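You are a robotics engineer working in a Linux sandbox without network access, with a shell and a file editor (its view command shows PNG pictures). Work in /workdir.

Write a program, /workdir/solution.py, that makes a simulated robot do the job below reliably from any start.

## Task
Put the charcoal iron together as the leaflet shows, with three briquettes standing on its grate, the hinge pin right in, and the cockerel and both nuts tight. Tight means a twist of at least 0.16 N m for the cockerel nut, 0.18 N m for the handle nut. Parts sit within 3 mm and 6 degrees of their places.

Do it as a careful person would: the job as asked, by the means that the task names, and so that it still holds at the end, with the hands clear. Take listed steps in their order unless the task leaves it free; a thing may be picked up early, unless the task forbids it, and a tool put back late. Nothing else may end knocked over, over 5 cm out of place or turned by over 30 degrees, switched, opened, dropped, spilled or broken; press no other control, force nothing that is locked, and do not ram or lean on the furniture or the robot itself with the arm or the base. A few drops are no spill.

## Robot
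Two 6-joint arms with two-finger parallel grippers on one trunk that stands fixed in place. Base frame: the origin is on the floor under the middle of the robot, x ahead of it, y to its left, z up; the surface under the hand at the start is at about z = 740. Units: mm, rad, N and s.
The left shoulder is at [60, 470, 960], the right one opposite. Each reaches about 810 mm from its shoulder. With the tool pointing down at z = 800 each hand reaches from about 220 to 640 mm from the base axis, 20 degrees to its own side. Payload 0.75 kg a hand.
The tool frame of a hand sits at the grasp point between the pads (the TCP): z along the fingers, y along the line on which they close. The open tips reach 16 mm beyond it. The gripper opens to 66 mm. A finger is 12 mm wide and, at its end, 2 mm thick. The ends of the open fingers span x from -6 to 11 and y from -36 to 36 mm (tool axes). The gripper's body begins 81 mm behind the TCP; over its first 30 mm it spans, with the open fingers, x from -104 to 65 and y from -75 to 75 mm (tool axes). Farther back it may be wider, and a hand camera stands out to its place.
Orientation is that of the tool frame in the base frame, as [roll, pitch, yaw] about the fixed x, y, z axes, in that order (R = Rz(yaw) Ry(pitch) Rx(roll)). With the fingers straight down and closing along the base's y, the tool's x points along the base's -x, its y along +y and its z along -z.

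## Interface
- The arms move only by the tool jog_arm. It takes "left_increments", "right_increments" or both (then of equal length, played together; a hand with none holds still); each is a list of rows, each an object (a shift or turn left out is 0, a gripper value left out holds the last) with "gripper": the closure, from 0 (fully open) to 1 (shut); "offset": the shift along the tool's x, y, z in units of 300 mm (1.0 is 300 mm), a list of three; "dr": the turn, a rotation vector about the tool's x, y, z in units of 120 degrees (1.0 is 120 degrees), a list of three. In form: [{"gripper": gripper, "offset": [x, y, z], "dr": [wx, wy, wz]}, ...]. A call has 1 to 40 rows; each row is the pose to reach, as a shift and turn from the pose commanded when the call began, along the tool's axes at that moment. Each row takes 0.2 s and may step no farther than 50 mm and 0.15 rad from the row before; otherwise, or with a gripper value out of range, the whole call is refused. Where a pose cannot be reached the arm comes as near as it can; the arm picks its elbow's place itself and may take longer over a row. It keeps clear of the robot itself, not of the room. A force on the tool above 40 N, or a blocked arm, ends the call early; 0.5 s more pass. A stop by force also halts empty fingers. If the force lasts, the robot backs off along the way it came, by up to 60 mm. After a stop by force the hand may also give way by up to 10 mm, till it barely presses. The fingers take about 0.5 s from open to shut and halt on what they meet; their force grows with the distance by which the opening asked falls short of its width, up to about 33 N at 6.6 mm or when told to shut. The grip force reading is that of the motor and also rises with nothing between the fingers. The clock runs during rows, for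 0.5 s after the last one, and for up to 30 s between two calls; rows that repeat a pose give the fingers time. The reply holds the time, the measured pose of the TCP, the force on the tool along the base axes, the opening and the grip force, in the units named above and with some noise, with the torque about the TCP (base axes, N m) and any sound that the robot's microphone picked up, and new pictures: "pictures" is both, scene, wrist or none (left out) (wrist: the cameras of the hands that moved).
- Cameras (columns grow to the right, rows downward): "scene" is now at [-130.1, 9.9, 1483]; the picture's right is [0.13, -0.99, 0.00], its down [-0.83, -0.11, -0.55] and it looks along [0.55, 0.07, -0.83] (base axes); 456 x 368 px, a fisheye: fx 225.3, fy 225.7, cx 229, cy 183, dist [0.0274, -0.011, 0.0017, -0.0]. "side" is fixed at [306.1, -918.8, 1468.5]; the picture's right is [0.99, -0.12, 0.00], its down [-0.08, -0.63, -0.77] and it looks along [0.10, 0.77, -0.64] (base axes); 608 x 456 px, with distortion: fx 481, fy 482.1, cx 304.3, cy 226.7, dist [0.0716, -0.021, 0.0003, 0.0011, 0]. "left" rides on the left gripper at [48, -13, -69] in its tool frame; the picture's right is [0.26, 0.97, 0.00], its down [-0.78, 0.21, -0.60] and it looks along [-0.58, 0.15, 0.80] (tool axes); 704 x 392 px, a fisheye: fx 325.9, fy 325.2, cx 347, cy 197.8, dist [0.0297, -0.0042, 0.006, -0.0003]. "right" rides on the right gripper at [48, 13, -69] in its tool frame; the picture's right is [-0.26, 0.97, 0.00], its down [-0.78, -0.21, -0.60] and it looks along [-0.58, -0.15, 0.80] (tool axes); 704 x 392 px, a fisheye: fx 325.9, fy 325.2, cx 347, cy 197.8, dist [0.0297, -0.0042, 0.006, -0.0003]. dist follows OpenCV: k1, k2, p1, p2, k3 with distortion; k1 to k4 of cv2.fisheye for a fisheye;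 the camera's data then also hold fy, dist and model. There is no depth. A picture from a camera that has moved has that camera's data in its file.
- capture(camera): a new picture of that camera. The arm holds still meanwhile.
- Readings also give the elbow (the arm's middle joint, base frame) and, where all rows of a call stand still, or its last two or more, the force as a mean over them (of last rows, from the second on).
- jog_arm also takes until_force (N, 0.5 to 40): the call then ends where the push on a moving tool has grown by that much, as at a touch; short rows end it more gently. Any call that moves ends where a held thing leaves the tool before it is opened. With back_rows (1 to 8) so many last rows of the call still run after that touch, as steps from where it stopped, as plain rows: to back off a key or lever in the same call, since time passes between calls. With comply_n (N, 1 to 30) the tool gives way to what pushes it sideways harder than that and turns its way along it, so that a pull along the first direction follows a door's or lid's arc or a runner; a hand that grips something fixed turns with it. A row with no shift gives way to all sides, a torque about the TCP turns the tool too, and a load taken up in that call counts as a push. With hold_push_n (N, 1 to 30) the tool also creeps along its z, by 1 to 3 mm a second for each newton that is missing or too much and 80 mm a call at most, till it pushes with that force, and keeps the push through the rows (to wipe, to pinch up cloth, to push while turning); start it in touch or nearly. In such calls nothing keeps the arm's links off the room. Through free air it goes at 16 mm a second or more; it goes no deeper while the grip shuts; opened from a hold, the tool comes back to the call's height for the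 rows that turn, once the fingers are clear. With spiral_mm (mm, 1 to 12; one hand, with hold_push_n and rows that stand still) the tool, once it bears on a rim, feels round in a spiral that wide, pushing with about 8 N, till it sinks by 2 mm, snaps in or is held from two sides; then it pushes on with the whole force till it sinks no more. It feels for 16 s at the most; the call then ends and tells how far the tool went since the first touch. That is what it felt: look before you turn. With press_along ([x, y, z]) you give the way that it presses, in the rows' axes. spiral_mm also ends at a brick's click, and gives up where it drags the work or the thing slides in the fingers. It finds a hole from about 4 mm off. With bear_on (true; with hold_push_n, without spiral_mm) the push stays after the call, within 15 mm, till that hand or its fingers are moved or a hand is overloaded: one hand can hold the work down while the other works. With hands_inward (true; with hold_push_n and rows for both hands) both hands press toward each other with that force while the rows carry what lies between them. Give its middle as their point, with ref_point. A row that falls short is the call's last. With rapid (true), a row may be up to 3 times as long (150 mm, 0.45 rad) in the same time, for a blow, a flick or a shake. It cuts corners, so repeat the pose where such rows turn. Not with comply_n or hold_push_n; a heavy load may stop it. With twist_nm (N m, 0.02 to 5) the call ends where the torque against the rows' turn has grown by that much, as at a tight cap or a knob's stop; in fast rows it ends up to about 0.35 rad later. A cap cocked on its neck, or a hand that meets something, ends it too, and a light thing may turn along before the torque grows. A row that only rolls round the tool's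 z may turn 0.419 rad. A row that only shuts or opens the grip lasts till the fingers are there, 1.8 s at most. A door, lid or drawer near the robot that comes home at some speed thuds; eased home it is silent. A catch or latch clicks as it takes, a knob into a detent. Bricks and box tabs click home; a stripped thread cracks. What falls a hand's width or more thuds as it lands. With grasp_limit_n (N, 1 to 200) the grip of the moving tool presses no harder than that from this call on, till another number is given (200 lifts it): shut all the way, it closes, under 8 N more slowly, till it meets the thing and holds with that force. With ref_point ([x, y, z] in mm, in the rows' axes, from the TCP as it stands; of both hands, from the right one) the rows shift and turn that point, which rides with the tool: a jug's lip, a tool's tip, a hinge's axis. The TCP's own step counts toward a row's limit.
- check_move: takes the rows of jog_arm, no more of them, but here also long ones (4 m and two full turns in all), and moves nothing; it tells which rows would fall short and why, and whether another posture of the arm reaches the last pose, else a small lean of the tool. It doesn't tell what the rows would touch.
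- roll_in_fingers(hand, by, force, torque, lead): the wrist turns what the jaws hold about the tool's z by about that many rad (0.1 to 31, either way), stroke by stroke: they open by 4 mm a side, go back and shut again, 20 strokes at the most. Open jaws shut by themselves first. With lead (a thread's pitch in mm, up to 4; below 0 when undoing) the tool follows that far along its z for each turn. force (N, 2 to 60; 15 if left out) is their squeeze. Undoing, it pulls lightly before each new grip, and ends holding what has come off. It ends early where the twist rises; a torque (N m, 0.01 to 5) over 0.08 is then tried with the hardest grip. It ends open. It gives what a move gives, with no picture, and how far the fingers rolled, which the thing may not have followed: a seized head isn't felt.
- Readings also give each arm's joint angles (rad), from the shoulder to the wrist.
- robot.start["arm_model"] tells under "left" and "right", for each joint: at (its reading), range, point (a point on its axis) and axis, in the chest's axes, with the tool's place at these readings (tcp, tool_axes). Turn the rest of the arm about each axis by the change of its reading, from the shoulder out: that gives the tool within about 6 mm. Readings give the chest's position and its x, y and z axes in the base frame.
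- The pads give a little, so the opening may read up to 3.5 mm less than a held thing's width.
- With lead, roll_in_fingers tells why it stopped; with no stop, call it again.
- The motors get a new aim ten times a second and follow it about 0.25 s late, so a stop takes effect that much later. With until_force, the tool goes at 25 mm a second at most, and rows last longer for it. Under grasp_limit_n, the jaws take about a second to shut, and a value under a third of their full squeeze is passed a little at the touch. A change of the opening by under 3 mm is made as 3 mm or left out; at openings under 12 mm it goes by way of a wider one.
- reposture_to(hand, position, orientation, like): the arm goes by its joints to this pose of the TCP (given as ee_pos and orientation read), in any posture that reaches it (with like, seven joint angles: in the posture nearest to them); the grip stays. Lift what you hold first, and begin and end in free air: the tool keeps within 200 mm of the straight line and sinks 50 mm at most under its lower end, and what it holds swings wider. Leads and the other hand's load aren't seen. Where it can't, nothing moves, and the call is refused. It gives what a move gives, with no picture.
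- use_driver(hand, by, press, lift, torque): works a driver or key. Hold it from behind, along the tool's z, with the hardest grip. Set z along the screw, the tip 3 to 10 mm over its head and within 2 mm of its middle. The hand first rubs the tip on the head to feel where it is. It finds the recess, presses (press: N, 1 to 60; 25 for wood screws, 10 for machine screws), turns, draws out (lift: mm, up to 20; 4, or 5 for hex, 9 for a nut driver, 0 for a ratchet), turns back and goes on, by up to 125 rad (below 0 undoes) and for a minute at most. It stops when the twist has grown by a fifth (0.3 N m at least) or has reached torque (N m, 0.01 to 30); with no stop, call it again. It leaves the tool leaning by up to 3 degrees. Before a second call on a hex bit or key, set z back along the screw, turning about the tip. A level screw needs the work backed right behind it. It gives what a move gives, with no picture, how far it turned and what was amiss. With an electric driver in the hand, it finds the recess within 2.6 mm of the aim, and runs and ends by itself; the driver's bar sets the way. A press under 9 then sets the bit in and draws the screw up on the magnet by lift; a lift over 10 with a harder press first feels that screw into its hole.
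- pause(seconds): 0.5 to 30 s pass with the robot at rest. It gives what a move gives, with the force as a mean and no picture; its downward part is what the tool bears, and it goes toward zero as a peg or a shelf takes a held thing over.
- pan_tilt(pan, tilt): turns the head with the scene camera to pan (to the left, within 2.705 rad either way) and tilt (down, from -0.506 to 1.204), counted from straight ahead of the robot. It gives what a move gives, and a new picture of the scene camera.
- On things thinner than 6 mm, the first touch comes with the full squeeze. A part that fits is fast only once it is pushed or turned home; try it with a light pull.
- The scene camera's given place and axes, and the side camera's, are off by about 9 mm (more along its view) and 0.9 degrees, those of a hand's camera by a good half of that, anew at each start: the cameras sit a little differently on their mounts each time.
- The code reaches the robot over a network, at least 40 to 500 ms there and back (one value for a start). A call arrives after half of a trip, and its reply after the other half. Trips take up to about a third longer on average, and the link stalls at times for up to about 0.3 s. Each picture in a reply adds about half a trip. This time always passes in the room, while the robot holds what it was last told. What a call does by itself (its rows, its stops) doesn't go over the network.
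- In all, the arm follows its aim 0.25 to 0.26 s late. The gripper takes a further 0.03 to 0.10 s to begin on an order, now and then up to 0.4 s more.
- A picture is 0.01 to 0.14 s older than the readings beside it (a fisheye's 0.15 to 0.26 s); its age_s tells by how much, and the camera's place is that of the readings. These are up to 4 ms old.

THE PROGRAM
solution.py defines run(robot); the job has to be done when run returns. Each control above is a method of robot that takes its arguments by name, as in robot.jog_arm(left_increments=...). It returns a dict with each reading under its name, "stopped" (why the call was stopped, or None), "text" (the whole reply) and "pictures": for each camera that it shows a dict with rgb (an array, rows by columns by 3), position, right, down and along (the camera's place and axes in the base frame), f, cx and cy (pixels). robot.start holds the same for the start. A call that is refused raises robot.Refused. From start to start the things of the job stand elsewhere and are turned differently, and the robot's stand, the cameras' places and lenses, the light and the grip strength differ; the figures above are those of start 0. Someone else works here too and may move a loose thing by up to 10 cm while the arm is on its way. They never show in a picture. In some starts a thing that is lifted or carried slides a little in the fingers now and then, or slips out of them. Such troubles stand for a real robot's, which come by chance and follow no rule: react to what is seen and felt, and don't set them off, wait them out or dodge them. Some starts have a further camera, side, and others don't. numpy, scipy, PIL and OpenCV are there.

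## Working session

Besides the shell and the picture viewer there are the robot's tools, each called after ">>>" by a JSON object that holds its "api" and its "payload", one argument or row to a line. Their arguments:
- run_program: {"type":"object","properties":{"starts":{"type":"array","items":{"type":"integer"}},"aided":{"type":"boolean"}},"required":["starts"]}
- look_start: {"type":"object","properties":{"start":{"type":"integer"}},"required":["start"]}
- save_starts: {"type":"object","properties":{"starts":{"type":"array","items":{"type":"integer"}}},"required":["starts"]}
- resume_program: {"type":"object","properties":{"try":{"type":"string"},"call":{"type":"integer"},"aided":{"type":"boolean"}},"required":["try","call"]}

Start 0 reads:
time: 0.0
left_ee_pos: [336.7, 104.6, 992.1]
left_orientation: [3.128, -0.01, 3.138]
left_wrist_force: [0.2, 0.1, -0.7]
left_ft_torque: [0.04, -0.02, -0.01]
left_finger_gap: 65.9
left_gripper_force: 0.0
left_joint angles: [0.922, 0.367, 0.0, 1.295, 0.0, 1.499, 0.918]
left_elbow: [158.1, 339.9, 1219.0]
right_ee_pos: [303.9, -180.4, 1100.3]
right_orientation: [-3.129, -0.008, -3.138]
right_wrist_force: [-1.2, -0.4, 0.1]
right_ft_torque: [0.04, -0.02, -0.01]
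right_finger_gap: 65.9
right_gripper_force: 0.1
right_joint angles: [0.873, 0.086, 0.0, 1.33, -0.002, 1.74, 0.867]
right_elbow: [115.0, -404.8, 1253.9]
chest position: [-0.1, -0.1, 960.0]
chest axes: [[1.0, 0.0004, 0.0], [-0.0004, 1.0, 0.0], [0.0, 0.0, 1.0]]
head pan, tilt: [0.129, 0.986]
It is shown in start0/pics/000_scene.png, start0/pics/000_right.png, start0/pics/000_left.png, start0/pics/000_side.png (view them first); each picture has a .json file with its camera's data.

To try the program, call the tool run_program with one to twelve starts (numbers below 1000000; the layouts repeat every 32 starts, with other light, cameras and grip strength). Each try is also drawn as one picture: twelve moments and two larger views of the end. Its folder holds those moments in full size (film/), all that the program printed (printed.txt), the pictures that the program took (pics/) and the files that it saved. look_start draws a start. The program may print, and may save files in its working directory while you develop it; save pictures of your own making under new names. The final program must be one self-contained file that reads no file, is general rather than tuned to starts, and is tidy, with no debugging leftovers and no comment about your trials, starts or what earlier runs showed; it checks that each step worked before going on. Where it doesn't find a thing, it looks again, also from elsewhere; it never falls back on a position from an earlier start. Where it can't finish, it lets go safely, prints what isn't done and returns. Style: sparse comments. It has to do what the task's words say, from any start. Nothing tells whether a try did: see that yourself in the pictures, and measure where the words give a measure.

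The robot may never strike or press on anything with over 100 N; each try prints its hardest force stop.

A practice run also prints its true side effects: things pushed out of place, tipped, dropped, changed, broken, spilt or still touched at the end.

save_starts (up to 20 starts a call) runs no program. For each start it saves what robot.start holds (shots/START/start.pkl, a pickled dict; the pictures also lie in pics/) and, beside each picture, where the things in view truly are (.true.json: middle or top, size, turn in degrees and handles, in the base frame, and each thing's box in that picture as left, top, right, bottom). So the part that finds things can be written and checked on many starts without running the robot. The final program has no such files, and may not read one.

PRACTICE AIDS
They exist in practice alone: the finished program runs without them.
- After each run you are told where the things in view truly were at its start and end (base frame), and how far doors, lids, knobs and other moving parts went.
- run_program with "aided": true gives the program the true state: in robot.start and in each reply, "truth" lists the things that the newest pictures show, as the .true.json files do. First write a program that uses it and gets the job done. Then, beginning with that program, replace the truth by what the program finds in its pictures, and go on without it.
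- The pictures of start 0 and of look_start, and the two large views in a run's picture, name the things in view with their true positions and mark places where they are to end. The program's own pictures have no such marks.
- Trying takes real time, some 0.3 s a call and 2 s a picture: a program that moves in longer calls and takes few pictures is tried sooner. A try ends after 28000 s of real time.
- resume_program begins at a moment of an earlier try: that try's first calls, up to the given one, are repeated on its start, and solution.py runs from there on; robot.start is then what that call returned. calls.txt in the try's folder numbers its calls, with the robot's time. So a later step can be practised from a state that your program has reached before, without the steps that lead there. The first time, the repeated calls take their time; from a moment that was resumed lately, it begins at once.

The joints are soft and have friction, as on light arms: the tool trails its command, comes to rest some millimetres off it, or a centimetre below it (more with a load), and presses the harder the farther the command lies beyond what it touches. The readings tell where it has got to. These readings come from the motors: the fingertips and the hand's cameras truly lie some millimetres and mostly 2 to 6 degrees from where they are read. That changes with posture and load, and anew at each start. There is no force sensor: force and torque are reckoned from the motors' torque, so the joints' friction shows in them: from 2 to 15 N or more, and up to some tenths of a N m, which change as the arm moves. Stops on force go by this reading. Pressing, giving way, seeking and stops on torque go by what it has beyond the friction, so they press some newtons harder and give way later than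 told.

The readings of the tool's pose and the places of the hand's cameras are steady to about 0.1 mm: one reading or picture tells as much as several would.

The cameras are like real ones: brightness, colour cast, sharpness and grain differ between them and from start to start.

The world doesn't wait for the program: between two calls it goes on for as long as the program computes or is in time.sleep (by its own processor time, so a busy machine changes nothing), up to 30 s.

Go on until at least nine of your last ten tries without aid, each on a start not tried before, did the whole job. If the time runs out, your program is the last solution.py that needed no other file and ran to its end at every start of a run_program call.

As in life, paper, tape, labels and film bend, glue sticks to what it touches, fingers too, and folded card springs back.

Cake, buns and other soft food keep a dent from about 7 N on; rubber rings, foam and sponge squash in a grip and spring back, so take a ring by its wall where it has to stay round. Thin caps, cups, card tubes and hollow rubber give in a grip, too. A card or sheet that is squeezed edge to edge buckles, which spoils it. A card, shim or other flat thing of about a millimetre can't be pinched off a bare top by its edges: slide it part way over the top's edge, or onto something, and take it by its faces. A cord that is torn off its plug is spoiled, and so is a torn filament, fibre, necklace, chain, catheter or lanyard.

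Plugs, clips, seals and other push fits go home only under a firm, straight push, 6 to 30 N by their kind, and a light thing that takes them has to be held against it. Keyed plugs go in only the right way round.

```bash
cd /workdir; ls -laR . | head -60; cat start0/pics/*.json; nproc; free -g; python3 --version; pip list 2>/dev/null
```

```text
.:
total 16
drwxr-xr-x  4 agent agent 4096 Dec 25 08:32 .
drwxr-xr-x 22 root  root  4096 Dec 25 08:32 ..
drwxr-xr-x  2 agent agent 4096 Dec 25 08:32 pics
drwxr-xr-x  3 agent agent 4096 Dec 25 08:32 start0

./pics:
total 8
drwxr-xr-x 2 agent agent 4096 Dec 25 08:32 .
drwxr-xr-x 4 agent agent 4096 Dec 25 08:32 ..

./start0:
total 12
drwxr-xr-x 3 agent agent 4096 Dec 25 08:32 .
drwxr-xr-x 4 agent agent 4096 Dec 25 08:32 ..
drwxr-xr-x 2 agent agent 4096 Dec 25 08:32 pics

./start0/pics:
total 1412
drwxr-xr-x 2 agent agent   4096 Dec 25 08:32 .
drwxr-xr-x 3 agent agent   4096 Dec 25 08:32 ..
-rw-r--r-- 1 agent agent    269 Jan  1  1970 000_left.json
-rw-r--r-- 1 agent agent 352055 Jan  1  1970 000_left.png
-rw-r--r-- 1 agent agent    274 Jan  1  1970 000_right.json
-rw-r--r-- 1 agent agent 420721 Jan  1  1970 000_right.png
-rw-r--r-- 1 agent agent    267 Jan  1  1970 000_scene.json
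-rw-r--r-- 1 agent agent 267138 Jan  1  1970 000_scene.png
-rw-r--r-- 1 agent agent    273 Jan  1  1970 000_side.json
-rw-r--r-- 1 agent agent 373599 Jan  1  1970 000_side.png
{"position": [289.2, 91.0, 1061.2], "right": [-0.2532, 0.9673, 0.0168], "down": [0.7823, 0.1945, 0.5917], "along": [0.569, 0.163, -0.8059], "f": 325.9, "cx": 347.0, "cy": 197.8, "fy": 325.2, "dist": [0.0297, -0.0042, 0.006, -0.0003], "model": "fisheye", "age_s": 0.157}{"position": [256.6, -166.3, 1169.8], "right": [0.2519, 0.9677, -0.0132], "down": [0.7811, -0.1953, 0.5931], "along": [0.5714, -0.1597, -0.805], "f": 325.9, "cx": 347.0, "cy": 197.8, "fy": 325.2, "dist": [0.0297, -0.0042, 0.006, -0.0003], "model": "fisheye", "age_s": 0.175}{"position": [-130.1, 9.9, 1483.0], "right": [0.1289, -0.9917, 0.0], "down": [-0.8271, -0.1075, -0.5517], "along": [0.5471, 0.0711, -0.834], "f": 225.3, "cx": 229.0, "cy": 183.0, "fy": 225.7, "dist": [0.0274, -0.011, 0.0017, -0.0], "model": "fisheye", "age_s": 0.219}{"position": [306.1, -918.8, 1468.5], "right": [0.9922, -0.125, 0.0], "down": [-0.0795, -0.6312, -0.7715], "along": [0.0964, 0.7655, -0.6362], "f": 481.0, "cx": 304.3, "cy": 226.7, "fy": 482.1, "dist": [0.0716, -0.021, 0.0003, 0.0011, 0], "model": "radial", "age_s": 0.069}2
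               total        used        free      shared  buff/cache   available
Mem:               3           0           3           0           0           3
Swap:              0           0           0
Python 3.13.15
```

View /workdir/start0/pics/000_scene.png

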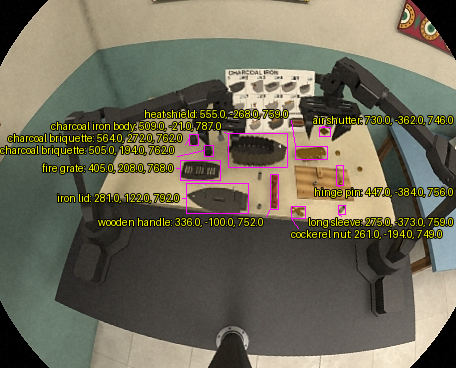

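View /workdir/start0/pics/000_right.png

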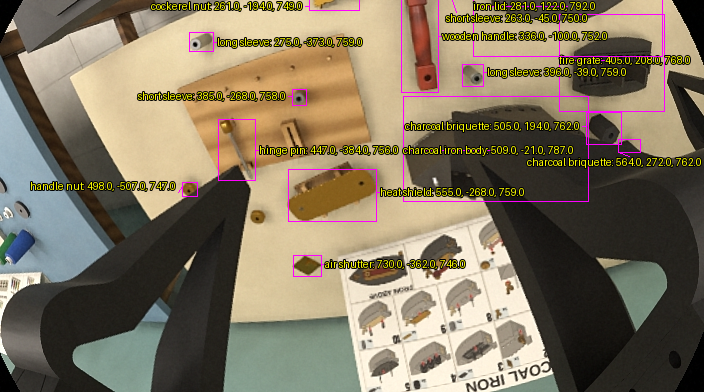

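View /workdir/start0/pics/000_left.png

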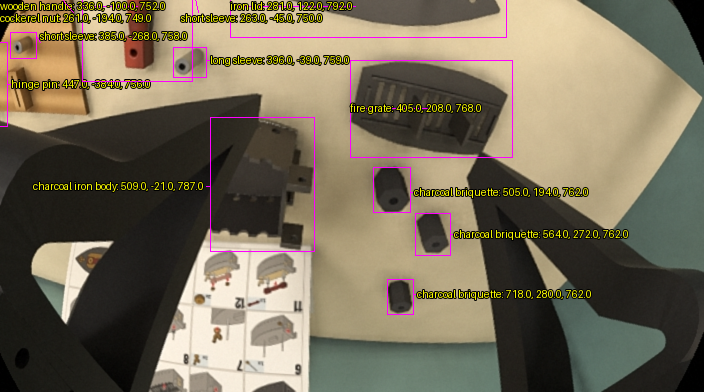

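View /workdir/start0/pics/000_side.png

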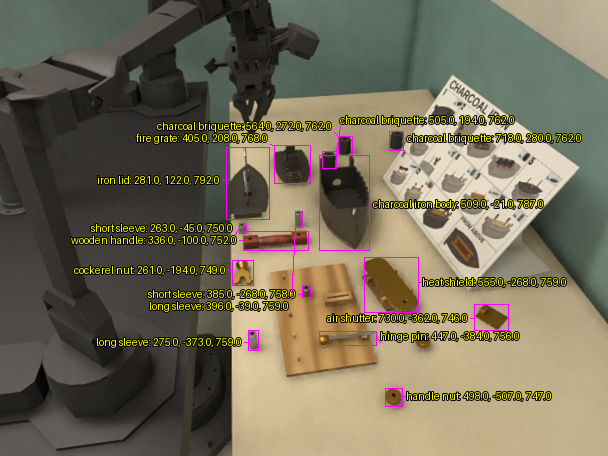

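>>> {"api": "save_starts", "payload": {
  "starts": [0,1,2,3,4,5,6,7,8,9,10,11,12,13,14,15,16,17,18,19]
}}

```text
shots/0: start.pkl, pics/000_scene.true.json, pics/000_right.true.json, pics/000_left.true.json, pics/000_side.true.json
shots/1: start.pkl, pics/000_scene.true.json, pics/000_right.true.json, pics/000_left.true.json, pics/000_side.true.json
shots/2: start.pkl, pics/000_scene.true.json, pics/000_right.true.json, pics/000_left.true.json, pics/000_side.true.json
shots/3: start.pkl, pics/000_scene.true.json, pics/000_right.true.json, pics/000_left.true.json, pics/000_side.true.json
shots/4: start.pkl, pics/000_scene.true.json, pics/000_right.true.json, pics/000_left.true.json, pics/000_side.true.json
shots/5: start.pkl, pics/000_scene.true.json, pics/000_right.true.json, pics/000_left.true.json, pics/000_side.true.json
shots/6: start.pkl, pics/000_scene.true.json, pics/000_right.true.json, pics/000_left.true.json, pics/000_side.true.json
shots/7: start.pkl, pics/000_scene.true.json, pics/000_right.true.json, pics/000_left.true.json, pics/000_side.true.json
shots/8: start.pkl, pics/000_scene.true.json, pics/000_right.true.json, pics/000_left.true.json, pics/000_side.true.json
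shots/9: start.pkl, pics/000_scene.true.json, pics/000_right.true.json, pics/000_left.true.json, pics/000_side.true.json
shots/10: start.pkl, pics/000_scene.true.json, pics/000_right.true.json, pics/000_left.true.json, pics/000_side.true.json
shots/11: start.pkl, pics/000_scene.true.json, pics/000_right.true.json, pics/000_left.true.json, pics/000_side.true.json
shots/12: start.pkl, pics/000_scene.true.json, pics/000_right.true.json, pics/000_left.true.json, pics/000_side.true.json
shots/13: start.pkl, pics/000_scene.true.json, pics/000_right.true.json, pics/000_left.true.json, pics/000_side.true.json
shots/14: start.pkl, pics/000_scene.true.json, pics/000_right.true.json, pics/000_left.true.json, pics/000_side.true.json
shots/15: start.pkl, pics/000_scene.true.json, pics/000_right.true.json, pics/000_left.true.json, pics/000_side.true.json
shots/16: start.pkl, pics/000_scene.true.json, pics/000_right.true.json, pics/000_left.true.json, pics/000_side.true.json
shots/17: start.pkl, pics/000_scene.true.json, pics/000_right.true.json, pics/000_left.true.json, pics/000_side.true.json
shots/18: start.pkl, pics/000_scene.true.json, pics/000_right.true.json, pics/000_left.true.json, pics/000_side.true.json
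shots/19: start.pkl, pics/000_scene.true.json, pics/000_right.true.json, pics/000_left.true.json, pics/000_side.true.json
```

>>> {"api": "look_start", "payload": {
  "start": 1
}}

```text
time: 0.0
left_ee_pos: [317.5, 155.2, 1019.6]
left_orientation: [3.129, -0.009, 3.14]
left_wrist_force: [-0.3, 0.3, 0.0]
left_ft_torque: [0.0, -0.03, 0.0]
left_finger_gap: 66.1
left_gripper_force: 0.1
left_joint angles: [0.885, 0.176, 0.0, 1.48, 0.0, 1.501, 0.883]
left_elbow: [130.0, 383.8, 1245.0]
right_ee_pos: [329.3, -125.7, 1017.6]
right_orientation: [-3.129, -0.01, -3.14]
right_wrist_force: [-0.6, 0.1, -1.1]
right_ft_torque: [-0.02, -0.02, 0.02]
right_finger_gap: 66.1
right_gripper_force: 0.0
right_joint angles: [0.906, 0.281, 0.0, 1.337, 0.002, 1.539, 0.904]
right_elbow: [147.1, -359.0, 1232.1]
chest position: [0.1, -0.1, 960.0]
chest axes: [[1.0, 0.0004, 0.0], [-0.0004, 1.0, 0.0], [0.0, 0.0, 1.0]]
head pan, tilt: [-0.086, 1.189]
pictures: runs/002_start1/pics/000_scene.png, runs/002_start1/pics/000_right.png, runs/002_start1/pics/000_left.png, runs/002_start1/pics/000_side.png
```

View /workdir/v/a.png

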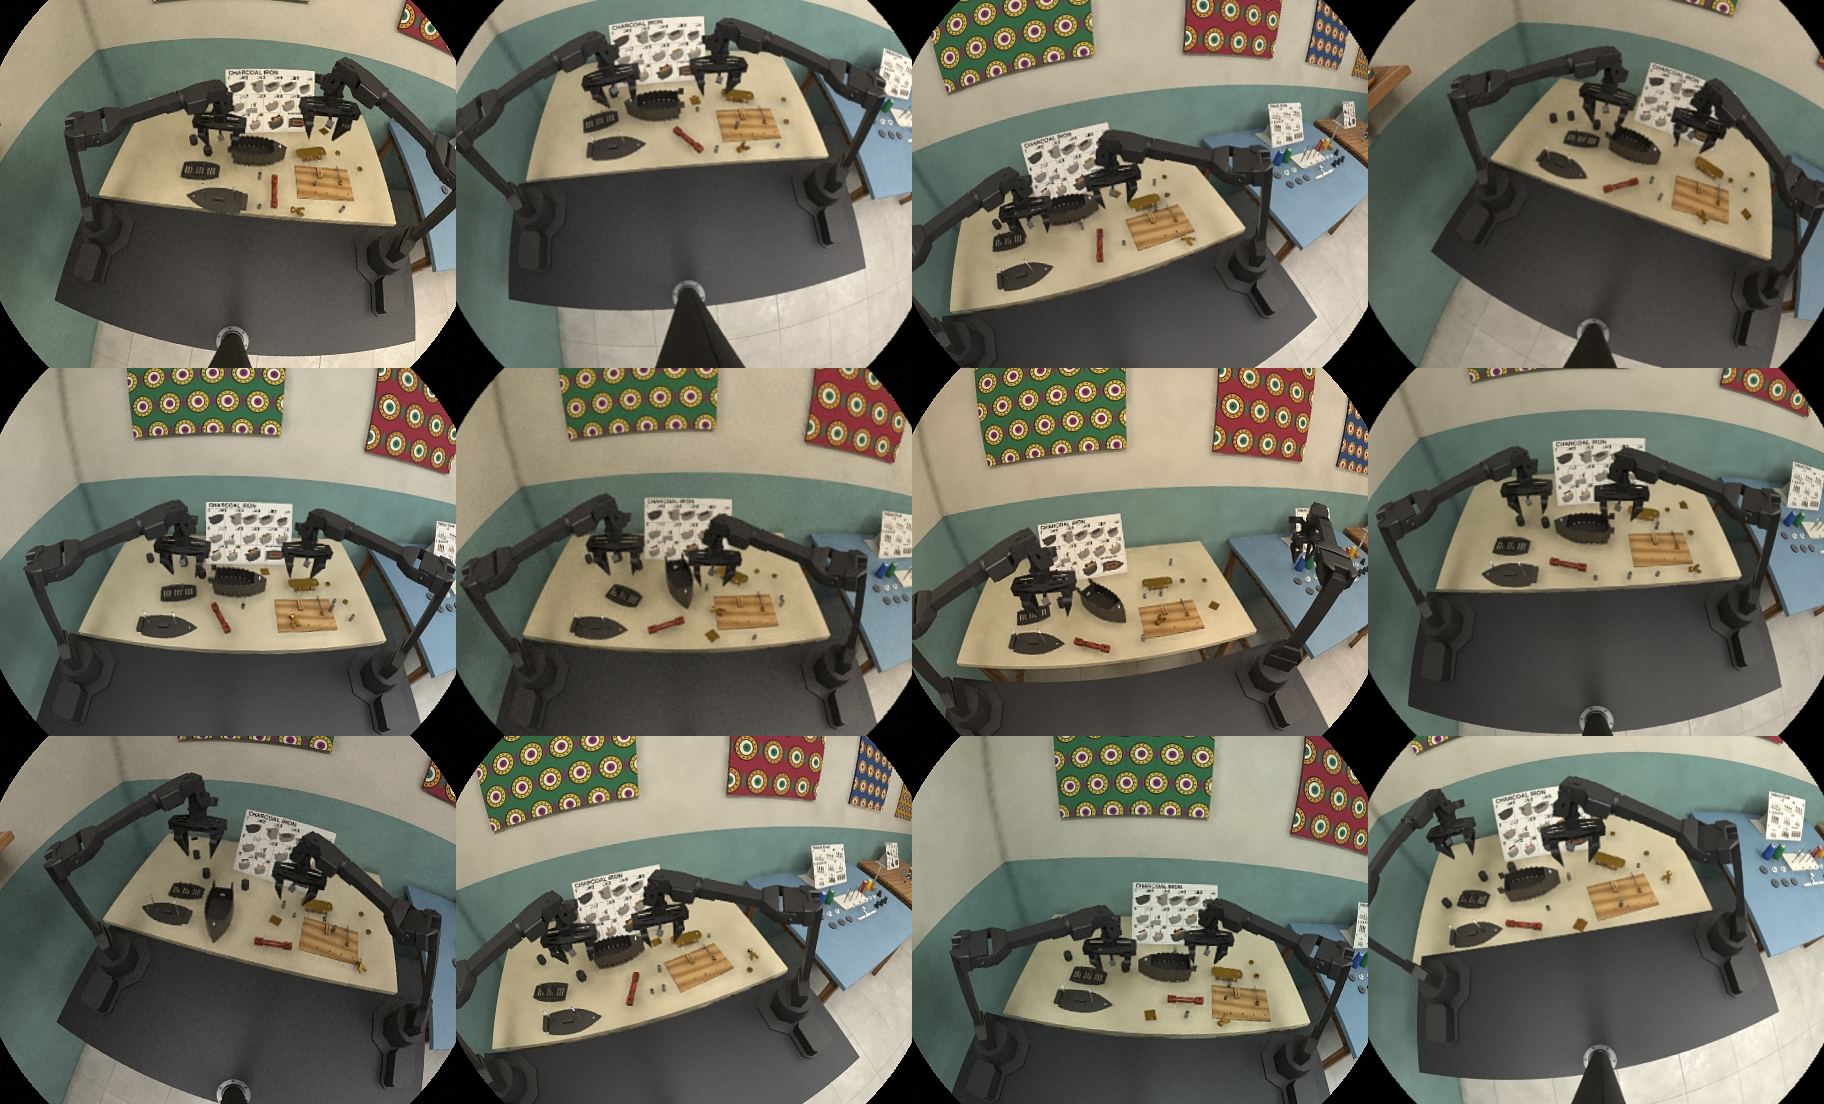

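View /workdir/v/b.png

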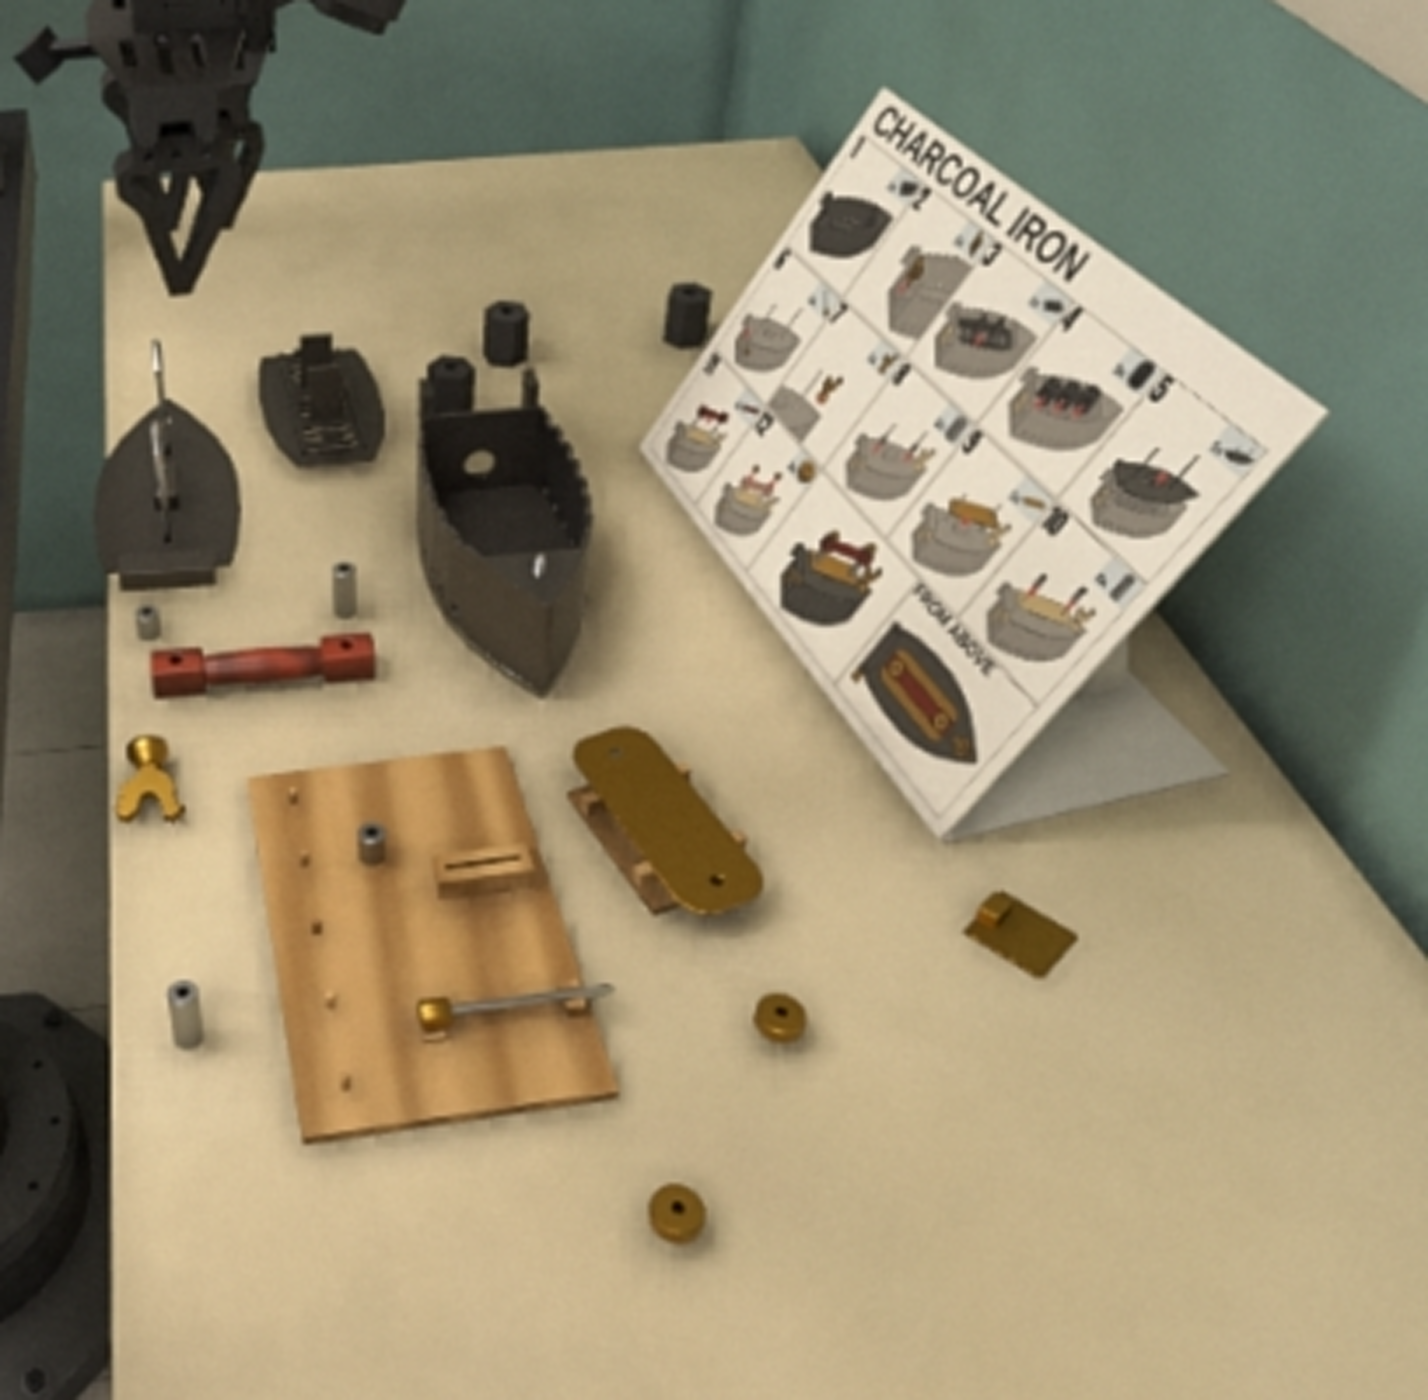

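>>> {"api": "save_starts", "payload": {
  "starts": [20,21,22,23,24,25,26,27,28,29,30,31,32,33,64,65]
}}

```text
shots/20: start.pkl, pics/000_scene.true.json, pics/000_right.true.json, pics/000_left.true.json, pics/000_side.true.json
shots/21: start.pkl, pics/000_scene.true.json, pics/000_right.true.json, pics/000_left.true.json, pics/000_side.true.json
shots/22: start.pkl, pics/000_scene.true.json, pics/000_right.true.json, pics/000_left.true.json, pics/000_side.true.json
shots/23: start.pkl, pics/000_scene.true.json, pics/000_right.true.json, pics/000_left.true.json, pics/000_side.true.json
shots/24: start.pkl, pics/000_scene.true.json, pics/000_right.true.json, pics/000_left.true.json, pics/000_side.true.json
shots/25: start.pkl, pics/000_scene.true.json, pics/000_right.true.json, pics/000_left.true.json, pics/000_side.true.json
shots/26: start.pkl, pics/000_scene.true.json, pics/000_right.true.json, pics/000_left.true.json, pics/000_side.true.json
shots/27: start.pkl, pics/000_scene.true.json, pics/000_right.true.json, pics/000_left.true.json, pics/000_side.true.json
shots/28: start.pkl, pics/000_scene.true.json, pics/000_right.true.json, pics/000_left.true.json, pics/000_side.true.json
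shots/29: start.pkl, pics/000_scene.true.json, pics/000_right.true.json, pics/000_left.true.json, pics/000_side.true.json
shots/30: start.pkl, pics/000_scene.true.json, pics/000_right.true.json, pics/000_left.true.json, pics/000_side.true.json
shots/31: start.pkl, pics/000_scene.true.json, pics/000_right.true.json, pics/000_left.true.json, pics/000_side.true.json
shots/32: start.pkl, pics/000_scene.true.json, pics/000_right.true.json, pics/000_left.true.json, pics/000_side.true.json
shots/33: start.pkl, pics/000_scene.true.json, pics/000_right.true.json, pics/000_left.true.json, pics/000_side.true.json
shots/64: start.pkl, pics/000_scene.true.json, pics/000_right.true.json, pics/000_left.true.json, pics/000_side.true.json
shots/65: start.pkl, pics/000_scene.true.json, pics/000_right.true.json, pics/000_left.true.json, pics/000_side.true.json
```

```bash
cd /workdir; python3 - <<'E'
import json,pickle,cv2,numpy as np
T={}
for s in list(range(34))+[64,65]:
    al={}
    for c in ['scene','right','left','side']:
        for t in json.load(open(f'shots/{s}/pics/000_{c}.true.json'))['things']:
            al[(t['name'],tuple(t['centre']))]=t
    T[s]=list(al.values())
pickle.dump(T,open('truth0.pkl','wb'))
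names=['charcoal iron body','iron lid','fire grate','air shutter','hinge pin','cockerel nut','heat shield','wooden handle']
for s in T:
    print(s,len(T[s]),' | '.join('%d %d %d y%d t%d'%(*t['centre'],t['yaw'],t['tilt']) for n in names for t in T[s] if t['name']==n))
for n in ['short sleeve','long sleeve','handle nut','charcoal briquette']:
    a=np.array([t['centre']+[t['tilt']] for s in range(32) for t in T[s] if t['name']==n])
    print(n,len(a),a.min(0),a.max(0),np.unique(a[:,2:],axis=0,return_counts=True))
E
```

```text
0 16 509 -21 787 y-89 t0 | 281 122 792 y88 t0 | 405 208 768 y-88 t0 | 730 -362 746 y-52 t90 | 447 -384 756 y-88 t90 | 261 -194 749 y0 t100 | 555 -268 759 y-74 t0 | 336 -100 752 y0 t0
1 16 499 74 787 y87 t0 | 337 234 792 y-89 t0 | 478 315 768 y-79 t0 | 546 -100 746 y-170 t90 | 445 -376 756 y-88 t90 | 289 -256 749 y35 t100 | 563 -293 759 y-101 t0 | 337 -48 752 y-140 t0
2 16 581 37 787 y-94 t0 | 337 276 792 y-86 t0 | 516 346 768 y-91 t0 | 636 -179 746 y-141 t90 | 431 -370 756 y-90 t90 | 282 -377 749 y-43 t100 | 532 -285 759 y-90 t0 | 380 -42 752 y166 t0
3 16 507 108 787 y-100 t0 | 319 356 792 y-96 t0 | 485 343 768 y-81 t0 | 397 -450 746 y53 t90 | 435 -299 756 y-86 t90 | 304 -244 752 y138 t90 | 558 -241 759 y-107 t0 | 318 101 752 y129 t0
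4 16 534 -17 787 y-96 t0 | 318 256 792 y-87 t0 | 491 240 768 y-79 t0 | 644 -148 746 y7 t90 | 431 -370 756 y-90 t90 | 350 -242 757 y-70 t100 | 557 -322 759 y-86 t0 | 370 49 752 y-153 t0
5 16 527 16 787 y-166 t0 | 310 339 792 y-90 t0 | 473 260 768 y-113 t0 | 287 -104 746 y33 t90 | 431 -320 756 y-90 t90 | 392 -134 752 y-23 t90 | 585 -223 759 y-122 t0 | 329 69 752 y-69 t0
6 16 539 22 787 y-136 t0 | 388 314 792 y-94 t0 | 536 349 768 y-78 t0 | 466 -464 746 y-46 t90 | 481 -320 756 y-90 t90 | 433 -199 757 y46 t100 | 653 -241 759 y-91 t0 | 355 83 752 y-112 t0
7 16 482 10 787 y83 t0 | 298 313 792 y87 t0 | 432 318 768 y-96 t0 | 648 -487 746 y175 t90 | 431 -370 756 y-90 t90 | 283 -424 749 y7 t100 | 589 -263 759 y-103 t0 | 328 75 752 y-105 t0
8 16 390 232 787 y-172 t0 | 352 467 792 y90 t0 | 488 420 768 y-85 t0 | 441 6 746 y-108 t90 | 441 -303 756 y-93 t90 | 311 -365 753 y-50 t110 | 565 -160 759 y-85 t0 | 322 -3 752 y95 t0
9 16 566 26 787 y-89 t0 | 303 261 792 y-93 t0 | 455 353 768 y77 t0 | 593 -155 746 y103 t90 | 448 -352 756 y-83 t90 | 366 -534 749 y-88 t100 | 560 -290 759 y-90 t0 | 376 -2 752 y156 t0
10 16 529 -73 787 y89 t0 | 351 258 792 y-92 t0 | 480 264 768 y-94 t0 | 312 -11 746 y10 t90 | 393 -459 756 y-98 t90 | 285 -292 752 y40 t94 | 518 -349 759 y-99 t0 | 379 -149 752 y-94 t0
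11 16 455 166 787 y-87 t0 | 286 412 792 y-89 t0 | 455 440 768 y-107 t0 | 251 -8 746 y143 t90 | 397 -255 756 y-83 t90 | 405 -402 749 y-131 t100 | 536 -172 759 y-124 t0 | 283 203 752 y74 t0
12 16 523 26 787 y62 t0 | 381 356 792 y-96 t0 | 556 311 768 y-82 t0 | 471 -469 746 y-91 t90 | 481 -370 756 y-90 t90 | 354 -419 752 y77 t90 | 637 -243 759 y-70 t0 | 322 16 752 y-85 t0
13 16 549 -13 787 y-178 t0 | 378 344 792 y-80 t0 | 537 319 768 y-90 t0 | 627 -118 746 y-26 t90 | 462 -289 756 y-92 t90 | 403 -498 749 y-137 t100 | 629 -255 759 y-109 t0 | 406 131 752 y-12 t0
14 16 533 98 787 y-178 t0 | 320 325 792 y-85 t0 | 488 337 768 y76 t0 | 643 -325 746 y40 t90 | 431 -267 756 y-84 t90 | 368 -326 755 y-73 t105 | 544 -140 759 y-74 t0 | 282 100 752 y82 t0
15 16 482 94 787 y139 t0 | 323 407 792 y-93 t0 | 489 456 768 y-69 t0 | 248 -90 746 y-164 t90 | 436 -270 756 y-90 t90 | 336 -391 749 y-133 t100 | 580 -211 759 y-88 t0 | 322 48 752 y-89 t0
16 16 476 -55 787 y22 t0 | 314 237 792 y-89 t0 | 489 186 768 y107 t0 | 517 -526 746 y-162 t90 | 431 -370 756 y-90 t90 | 420 -487 749 y17 t100 | 639 -277 759 y-101 t0 | 303 -24 752 y-84 t0
17 16 513 -46 787 y-15 t0 | 317 284 792 y-95 t0 | 477 280 768 y-95 t0 | 609 -171 746 y172 t90 | 379 -369 756 y-94 t90 | 400 -541 749 y-59 t100 | 486 -288 759 y-92 t0 | 304 16 752 y-107 t0
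18 16 465 -89 787 y143 t0 | 342 212 792 y-88 t0 | 471 208 768 y-90 t0 | 395 -275 754 y-74 t90 | 431 -470 756 y-90 t90 | 389 -539 753 y39 t110 | 569 -364 759 y-102 t0 | 292 -53 752 y98 t0
19 16 494 -24 787 y92 t0 | 327 266 792 y-97 t0 | 515 301 768 y-4 t0 | 293 -25 746 y-135 t90 | 431 -370 756 y-90 t90 | 356 -294 758 y-3 t97 | 562 -320 759 y-61 t0 | 603 -53 752 y-92 t0
20 16 571 57 787 y-28 t0 | 372 310 792 y-87 t0 | 521 459 768 y-75 t0 | 312 -38 746 y-162 t90 | 484 -302 756 y-90 t90 | 323 -441 749 y-75 t100 | 662 -152 759 y-61 t0 | 366 100 752 y-114 t0
21 16 487 -93 787 y6 t0 | 291 172 792 y-97 t0 | 461 211 768 y-81 t0 | 600 -523 746 y-113 t90 | 338 -444 756 y-102 t90 | 407 -629 749 y172 t100 | 509 -437 759 y-81 t0 | 279 -45 752 y-87 t0
22 16 525 -66 787 y-91 t0 | 324 258 792 y-96 t0 | 464 212 768 y-89 t0 | 687 -326 746 y-150 t90 | 411 -389 756 y-91 t90 | 337 -496 749 y56 t100 | 561 -305 759 y-106 t0 | 388 -39 752 y145 t0
23 16 534 -69 787 y37 t0 | 337 273 792 y-99 t0 | 502 252 768 y-84 t0 | 355 -208 751 y-90 t79 | 431 -420 756 y-90 t90 | 343 -565 749 y-99 t100 | 569 -290 759 y-98 t0 | 310 10 752 y47 t0
24 16 516 -4 787 y-92 t0 | 342 199 792 y87 t0 | 508 239 768 y-84 t0 | 388 -109 746 y-83 t90 | 431 -370 756 y-90 t90 | 450 -494 749 y-85 t100 | 542 -330 759 y-98 t0 | 619 109 752 y-77 t0
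25 16 456 -38 787 y-92 t0 | 273 156 792 y-93 t0 | 462 188 768 y93 t0 | 570 -122 746 y-1 t90 | 381 -420 756 y-90 t90 | 341 -563 749 y179 t100 | 567 -319 759 y-70 t0 | 280 -127 752 y79 t0
26 16 565 8 787 y178 t0 | 381 349 792 y-88 t0 | 525 318 768 y-82 t0 | 680 -99 746 y79 t90 | 461 -281 756 y-90 t90 | 425 -393 749 y-98 t100 | 597 -203 759 y-97 t0 | 523 147 752 y-6 t0
27 16 615 78 787 y-90 t0 | 390 418 792 y-94 t0 | 552 362 768 y98 t0 | 353 75 746 y121 t90 | 460 -273 756 y-86 t90 | 351 -362 752 y158 t94 | 680 -149 759 y-121 t0 | 456 195 752 y-172 t0
28 16 571 -1 787 y72 t0 | 324 221 792 y-85 t0 | 486 265 768 y-90 t0 | 536 -236 746 y-82 t90 | 431 -420 756 y-90 t90 | 338 -488 753 y28 t110 | 643 -344 759 y-86 t0 | 401 -44 752 y-107 t0
29 16 548 19 787 y76 t0 | 306 395 792 y-90 t0 | 465 409 768 y-12 t0 | 704 -286 746 y-27 t90 | 398 -407 756 y-88 t90 | 293 -401 757 y144 t100 | 586 -243 759 y-90 t0 | 345 -39 752 y29 t0
30 16 569 59 787 y104 t0 | 351 329 792 y-87 t0 | 479 400 768 y-90 t0 | 399 -50 751 y-63 t90 | 431 -270 756 y-90 t90 | 395 -390 749 y0 t100 | 554 -226 759 y-100 t0 | 391 118 752 y157 t0
31 16 519 27 787 y-166 t0 | 313 202 792 y-88 t0 | 448 464 768 y-112 t0 | 464 -281 752 y175 t78 | 403 -403 756 y-95 t90 | 355 -336 757 y39 t100 | 639 -230 759 y-104 t0 | 281 -56 752 y99 t0
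32 16 509 -21 787 y-89 t0 | 281 122 792 y88 t0 | 405 208 768 y-88 t0 | 730 -362 746 y-52 t90 | 447 -385 756 y-88 t90 | 261 -194 749 y0 t100 | 555 -268 759 y-74 t0 | 336 -100 752 y0 t0
33 16 499 74 787 y87 t0 | 337 234 792 y-89 t0 | 478 314 768 y-79 t0 | 546 -100 746 y-170 t90 | 445 -376 756 y-88 t90 | 289 -256 749 y35 t100 | 563 -293 759 y-101 t0 | 337 -49 752 y-140 t0
64 16 509 -21 787 y-89 t0 | 281 122 792 y88 t0 | 405 208 768 y-88 t0 | 730 -362 746 y-52 t90 | 447 -385 756 y-88 t90 | 261 -194 749 y0 t100 | 555 -268 759 y-74 t0 | 336 -100 752 y0 t0
65 16 499 74 787 y87 t0 | 337 234 792 y-89 t0 | 478 314 768 y-79 t0 | 546 -100 746 y-170 t90 | 445 -376 756 y-88 t90 | 289 -256 749 y35 t100 | 563 -293 759 y-101 t0 | 337 -49 752 y-140 t0
short sleeve 64 [ 263. -552.  747.    0.] [654. 104. 758.  90.] (array([[747.,  90.],
       [750.,   0.],
       [758.,   0.]]), array([ 1, 51, 12]))
long sleeve 64 [ 262. -550.  747.    0.] [786.  74. 767.  90.] (array([[747.,  90.],
       [759.,   0.],
       [767.,   0.]]), array([ 4, 47, 13]))
handle nut 32 [ 296. -568.  747.    0.] [ 683. -347.  747.    0.] (array([[747.,   0.]]), array([32]))
charcoal briquette 96 [438.  20. 762.   0.] [748. 575. 762.   0.] (array([[762.,   0.]]), array([96]))
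```

```bash
cd /workdir; cat > cam.py <<'E'
import numpy as np,cv2
def proj(c,P):
    P=np.asarray(P,float)
    R=np.array([c['right'],c['down'],c['along']],float)
    q=(P-np.asarray(c['position']))@R.T
    k=c['dist']
    if c['model']=='fisheye':
        r=np.hypot(q[...,0],q[...,1])+1e-9
        t=np.arctan2(r,q[...,2]);t2=t*t
        d=t*(1+t2*(k[0]+t2*(k[1]+t2*(k[2]+t2*k[3]))))/r
        return np.stack([c['cx']+c['f']*q[...,0]*d,c['cy']+c['fy']*q[...,1]*d],-1)
    x=q[...,0]/q[...,2];y=q[...,1]/q[...,2];r2=x*x+y*y
    g=1+r2*(k[0]+r2*(k[1]+r2*k[4]))
    return np.stack([c['cx']+c['f']*(x*g+2*k[2]*x*y+k[3]*(r2+2*x*x)),c['cy']+c['fy']*(y*g+k[2]*(r2+2*y*y)+2*k[3]*x*y)],-1)
def top(c,x0,x1,y0,y1,z,s):
    X,Y=np.meshgrid(np.arange(x1,x0,-s),np.arange(y1,y0,-s),indexing='ij')
    uv=proj(c,np.stack([X,Y,np.full(X.shape,z)],-1)).astype(np.float32)
    return cv2.remap(c['rgb'],uv[...,0],uv[...,1],cv2.INTER_CUBIC)
E
python3 - <<'E'
import pickle,cv2,numpy as np
from cam import *
for k in range(2):
  ims=[]
  for s in range(16*k,16*k+16):
    d=pickle.load(open(f'shots/{s}/start.pkl','rb'))
    im=top(d['pictures']['side'],170,830,-600,500,745,2.3)[...,::-1].copy()
    cv2.putText(im,str(s),(5,20),0,.7,(0,0,255),2)
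    ims.append(im)
  cv2.imwrite(f'v/a{k}.png',np.vstack([np.hstack(ims[i*4:i*4+4]) for i in range(4)]))
E
```

```text
(no output)
```

View /workdir/v/a0.png

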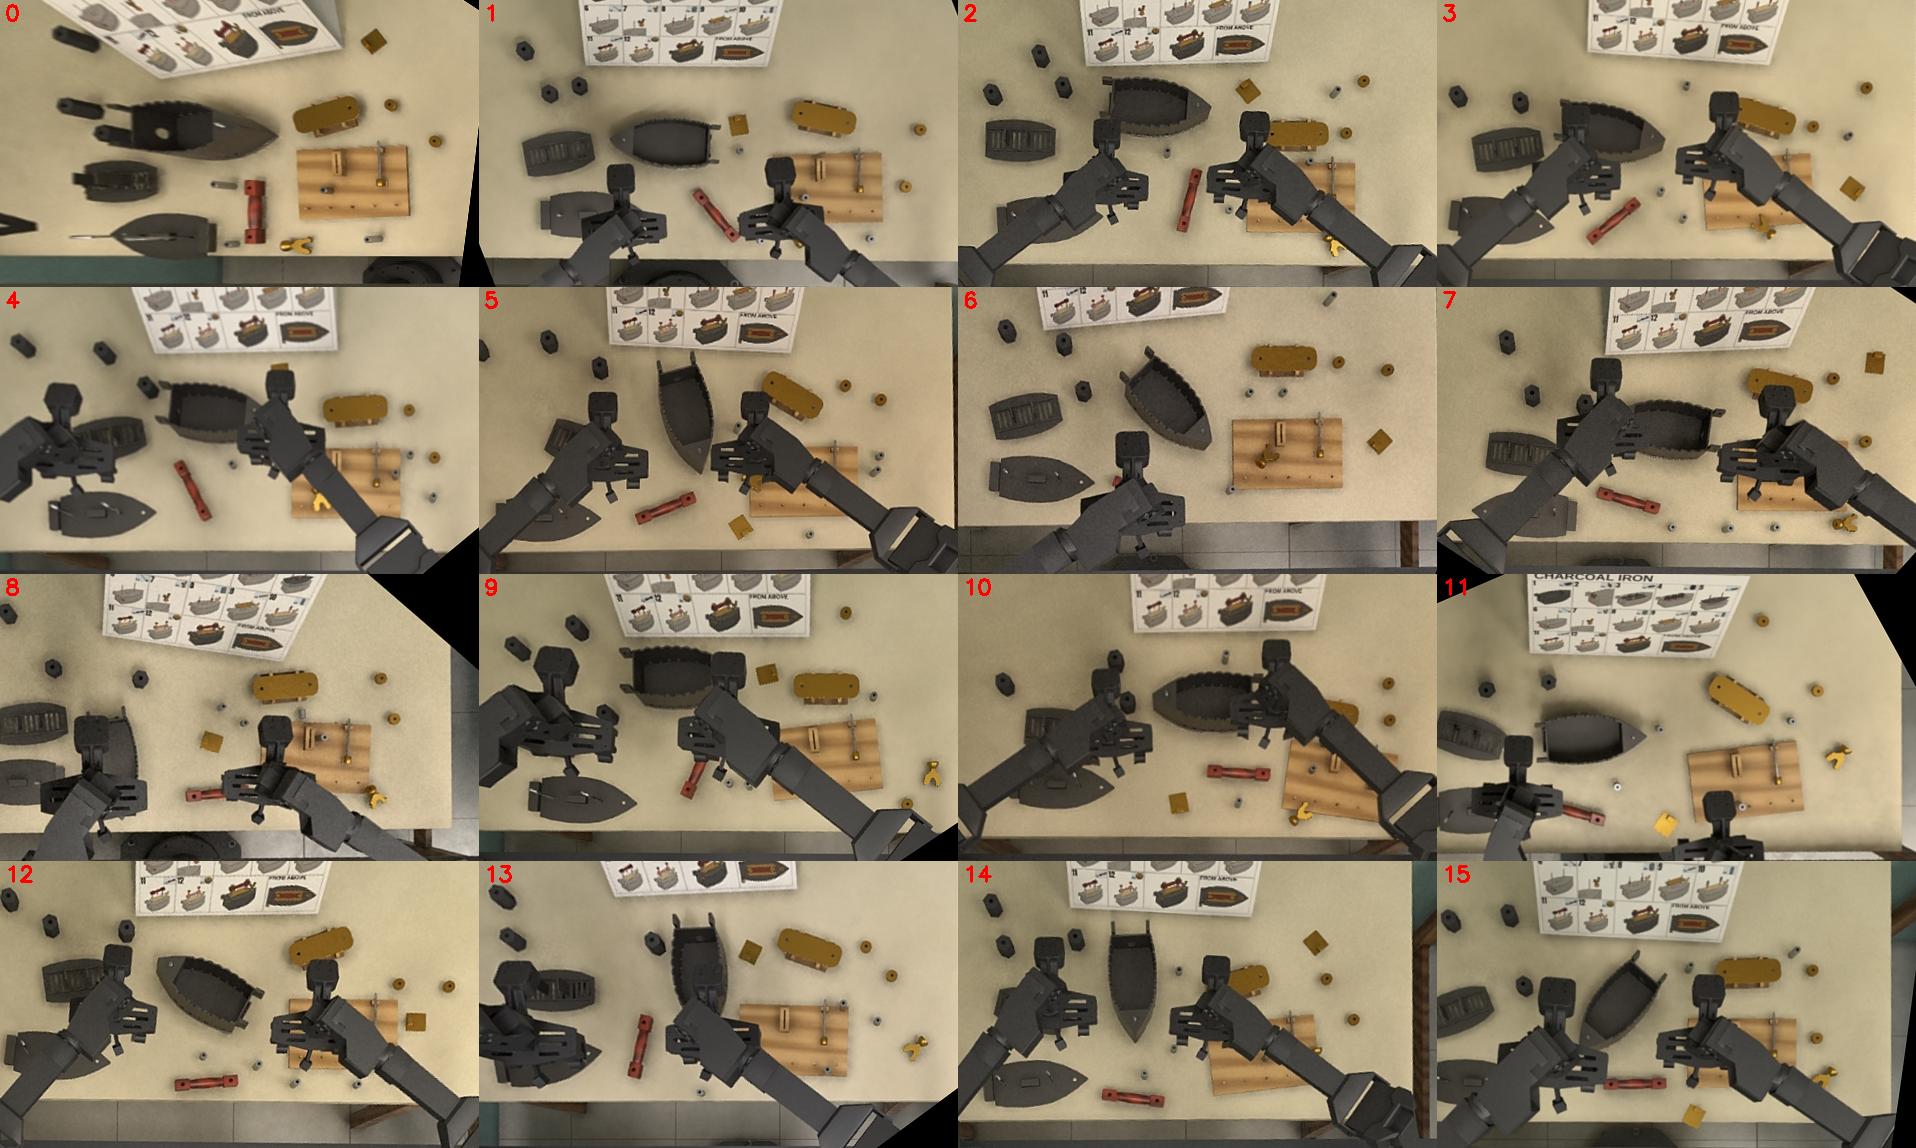

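```bash
cd /workdir
cat > ex0.py <<'E'
import numpy as np, pickle, time
from scipy.spatial.transform import Rotation as Rot
def rv(v): return Rot.from_rotvec(v).as_matrix()
def lg(R): return Rot.from_matrix(R).as_rotvec()
def tool(yaw,lean=0,roll=0):
    # yaw: direction (deg) that the motor side points to; lean tips the fingers that way
    return rv([0,0,np.radians(yaw)])@rv([0,-np.radians(lean),0])@rv([np.radians(roll),0,0])@np.diag([-1.,1,-1])
class B:
    def __init__(s,robot):
        s.r=robot;s.st=dict(robot.start);s.log=[];s.cmd={h:s.pose(h) for h in('left','right')}
    def pose(s,h): return np.array(s.st[h+'_ee_pos']),Rot.from_euler('xyz',s.st[h+'_orientation']).as_matrix()
    def take(s,r,tag=''):
        s.st.update(r); s.log.append(dict(r,tag=tag,cmd=dict(s.cmd))); return r
    def go(s,h,p,R=None,g=None,step=40,tag='',**kw):
        p0,R0=s.cmd[h]; R=R0 if R is None else R; p=np.array(p,float)
        d=R0.T@(p-p0);w=lg(R0.T@R)
        n=int(max(1,np.ceil(np.linalg.norm(d)/step),np.ceil(np.linalg.norm(w)/.14)))
        rows=[dict(offset=list(d*k/n/300),dr=list(w*k/n/np.radians(120))) for k in range(1,n+1)]
        if g is not None:
            for r in rows:r['gripper']=g
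        s.cmd[h]=(p,R)
        t=time.time()
        r=s.take(s.r.jog_arm(**{h+'_increments':rows},**kw),tag)
        q,Q=s.pose(h)
        print(tag,h,'t',r['time'],'err',(q-p).round(1),np.degrees(lg(Q@R.T)).round(1),'F',r[h+'_wrist_force'],r['stopped'])
        return r
    def cap(s,c,tag=''):
        return s.take(s.r.capture(camera=c),tag)
    def save(s): pickle.dump(s.log,open('log.pkl','wb'))
E
cat ex0.py > solution.py; cat >> solution.py <<'E'
def run(robot):
    b=B(robot)
    r=b.go('left',[520,220,950],tool(-10,20),tag='a');print(r['text'])
    r=b.cap('left');print(r['text'])
    b.go('left',[680,190,920],tool(0,35));b.cap('left')
    b.go('left',[660,90,920],tool(0,35));b.cap('left')
    b.go('left',[640,190,860],tool(0,25));b.cap('left')
    b.go('left',[620,90,880],tool(0,25));b.cap('left')
    b.go('left',[400,300,1000],tool(0,0))
    b.go('right',[630,-60,930],tool(10,35));b.cap('right')
    b.go('right',[620,-60,860],tool(10,25));b.cap('right')
    b.go('right',[400,-300,1000],tool(0,0))
    b.save()
E
```

```text
(no output)
```

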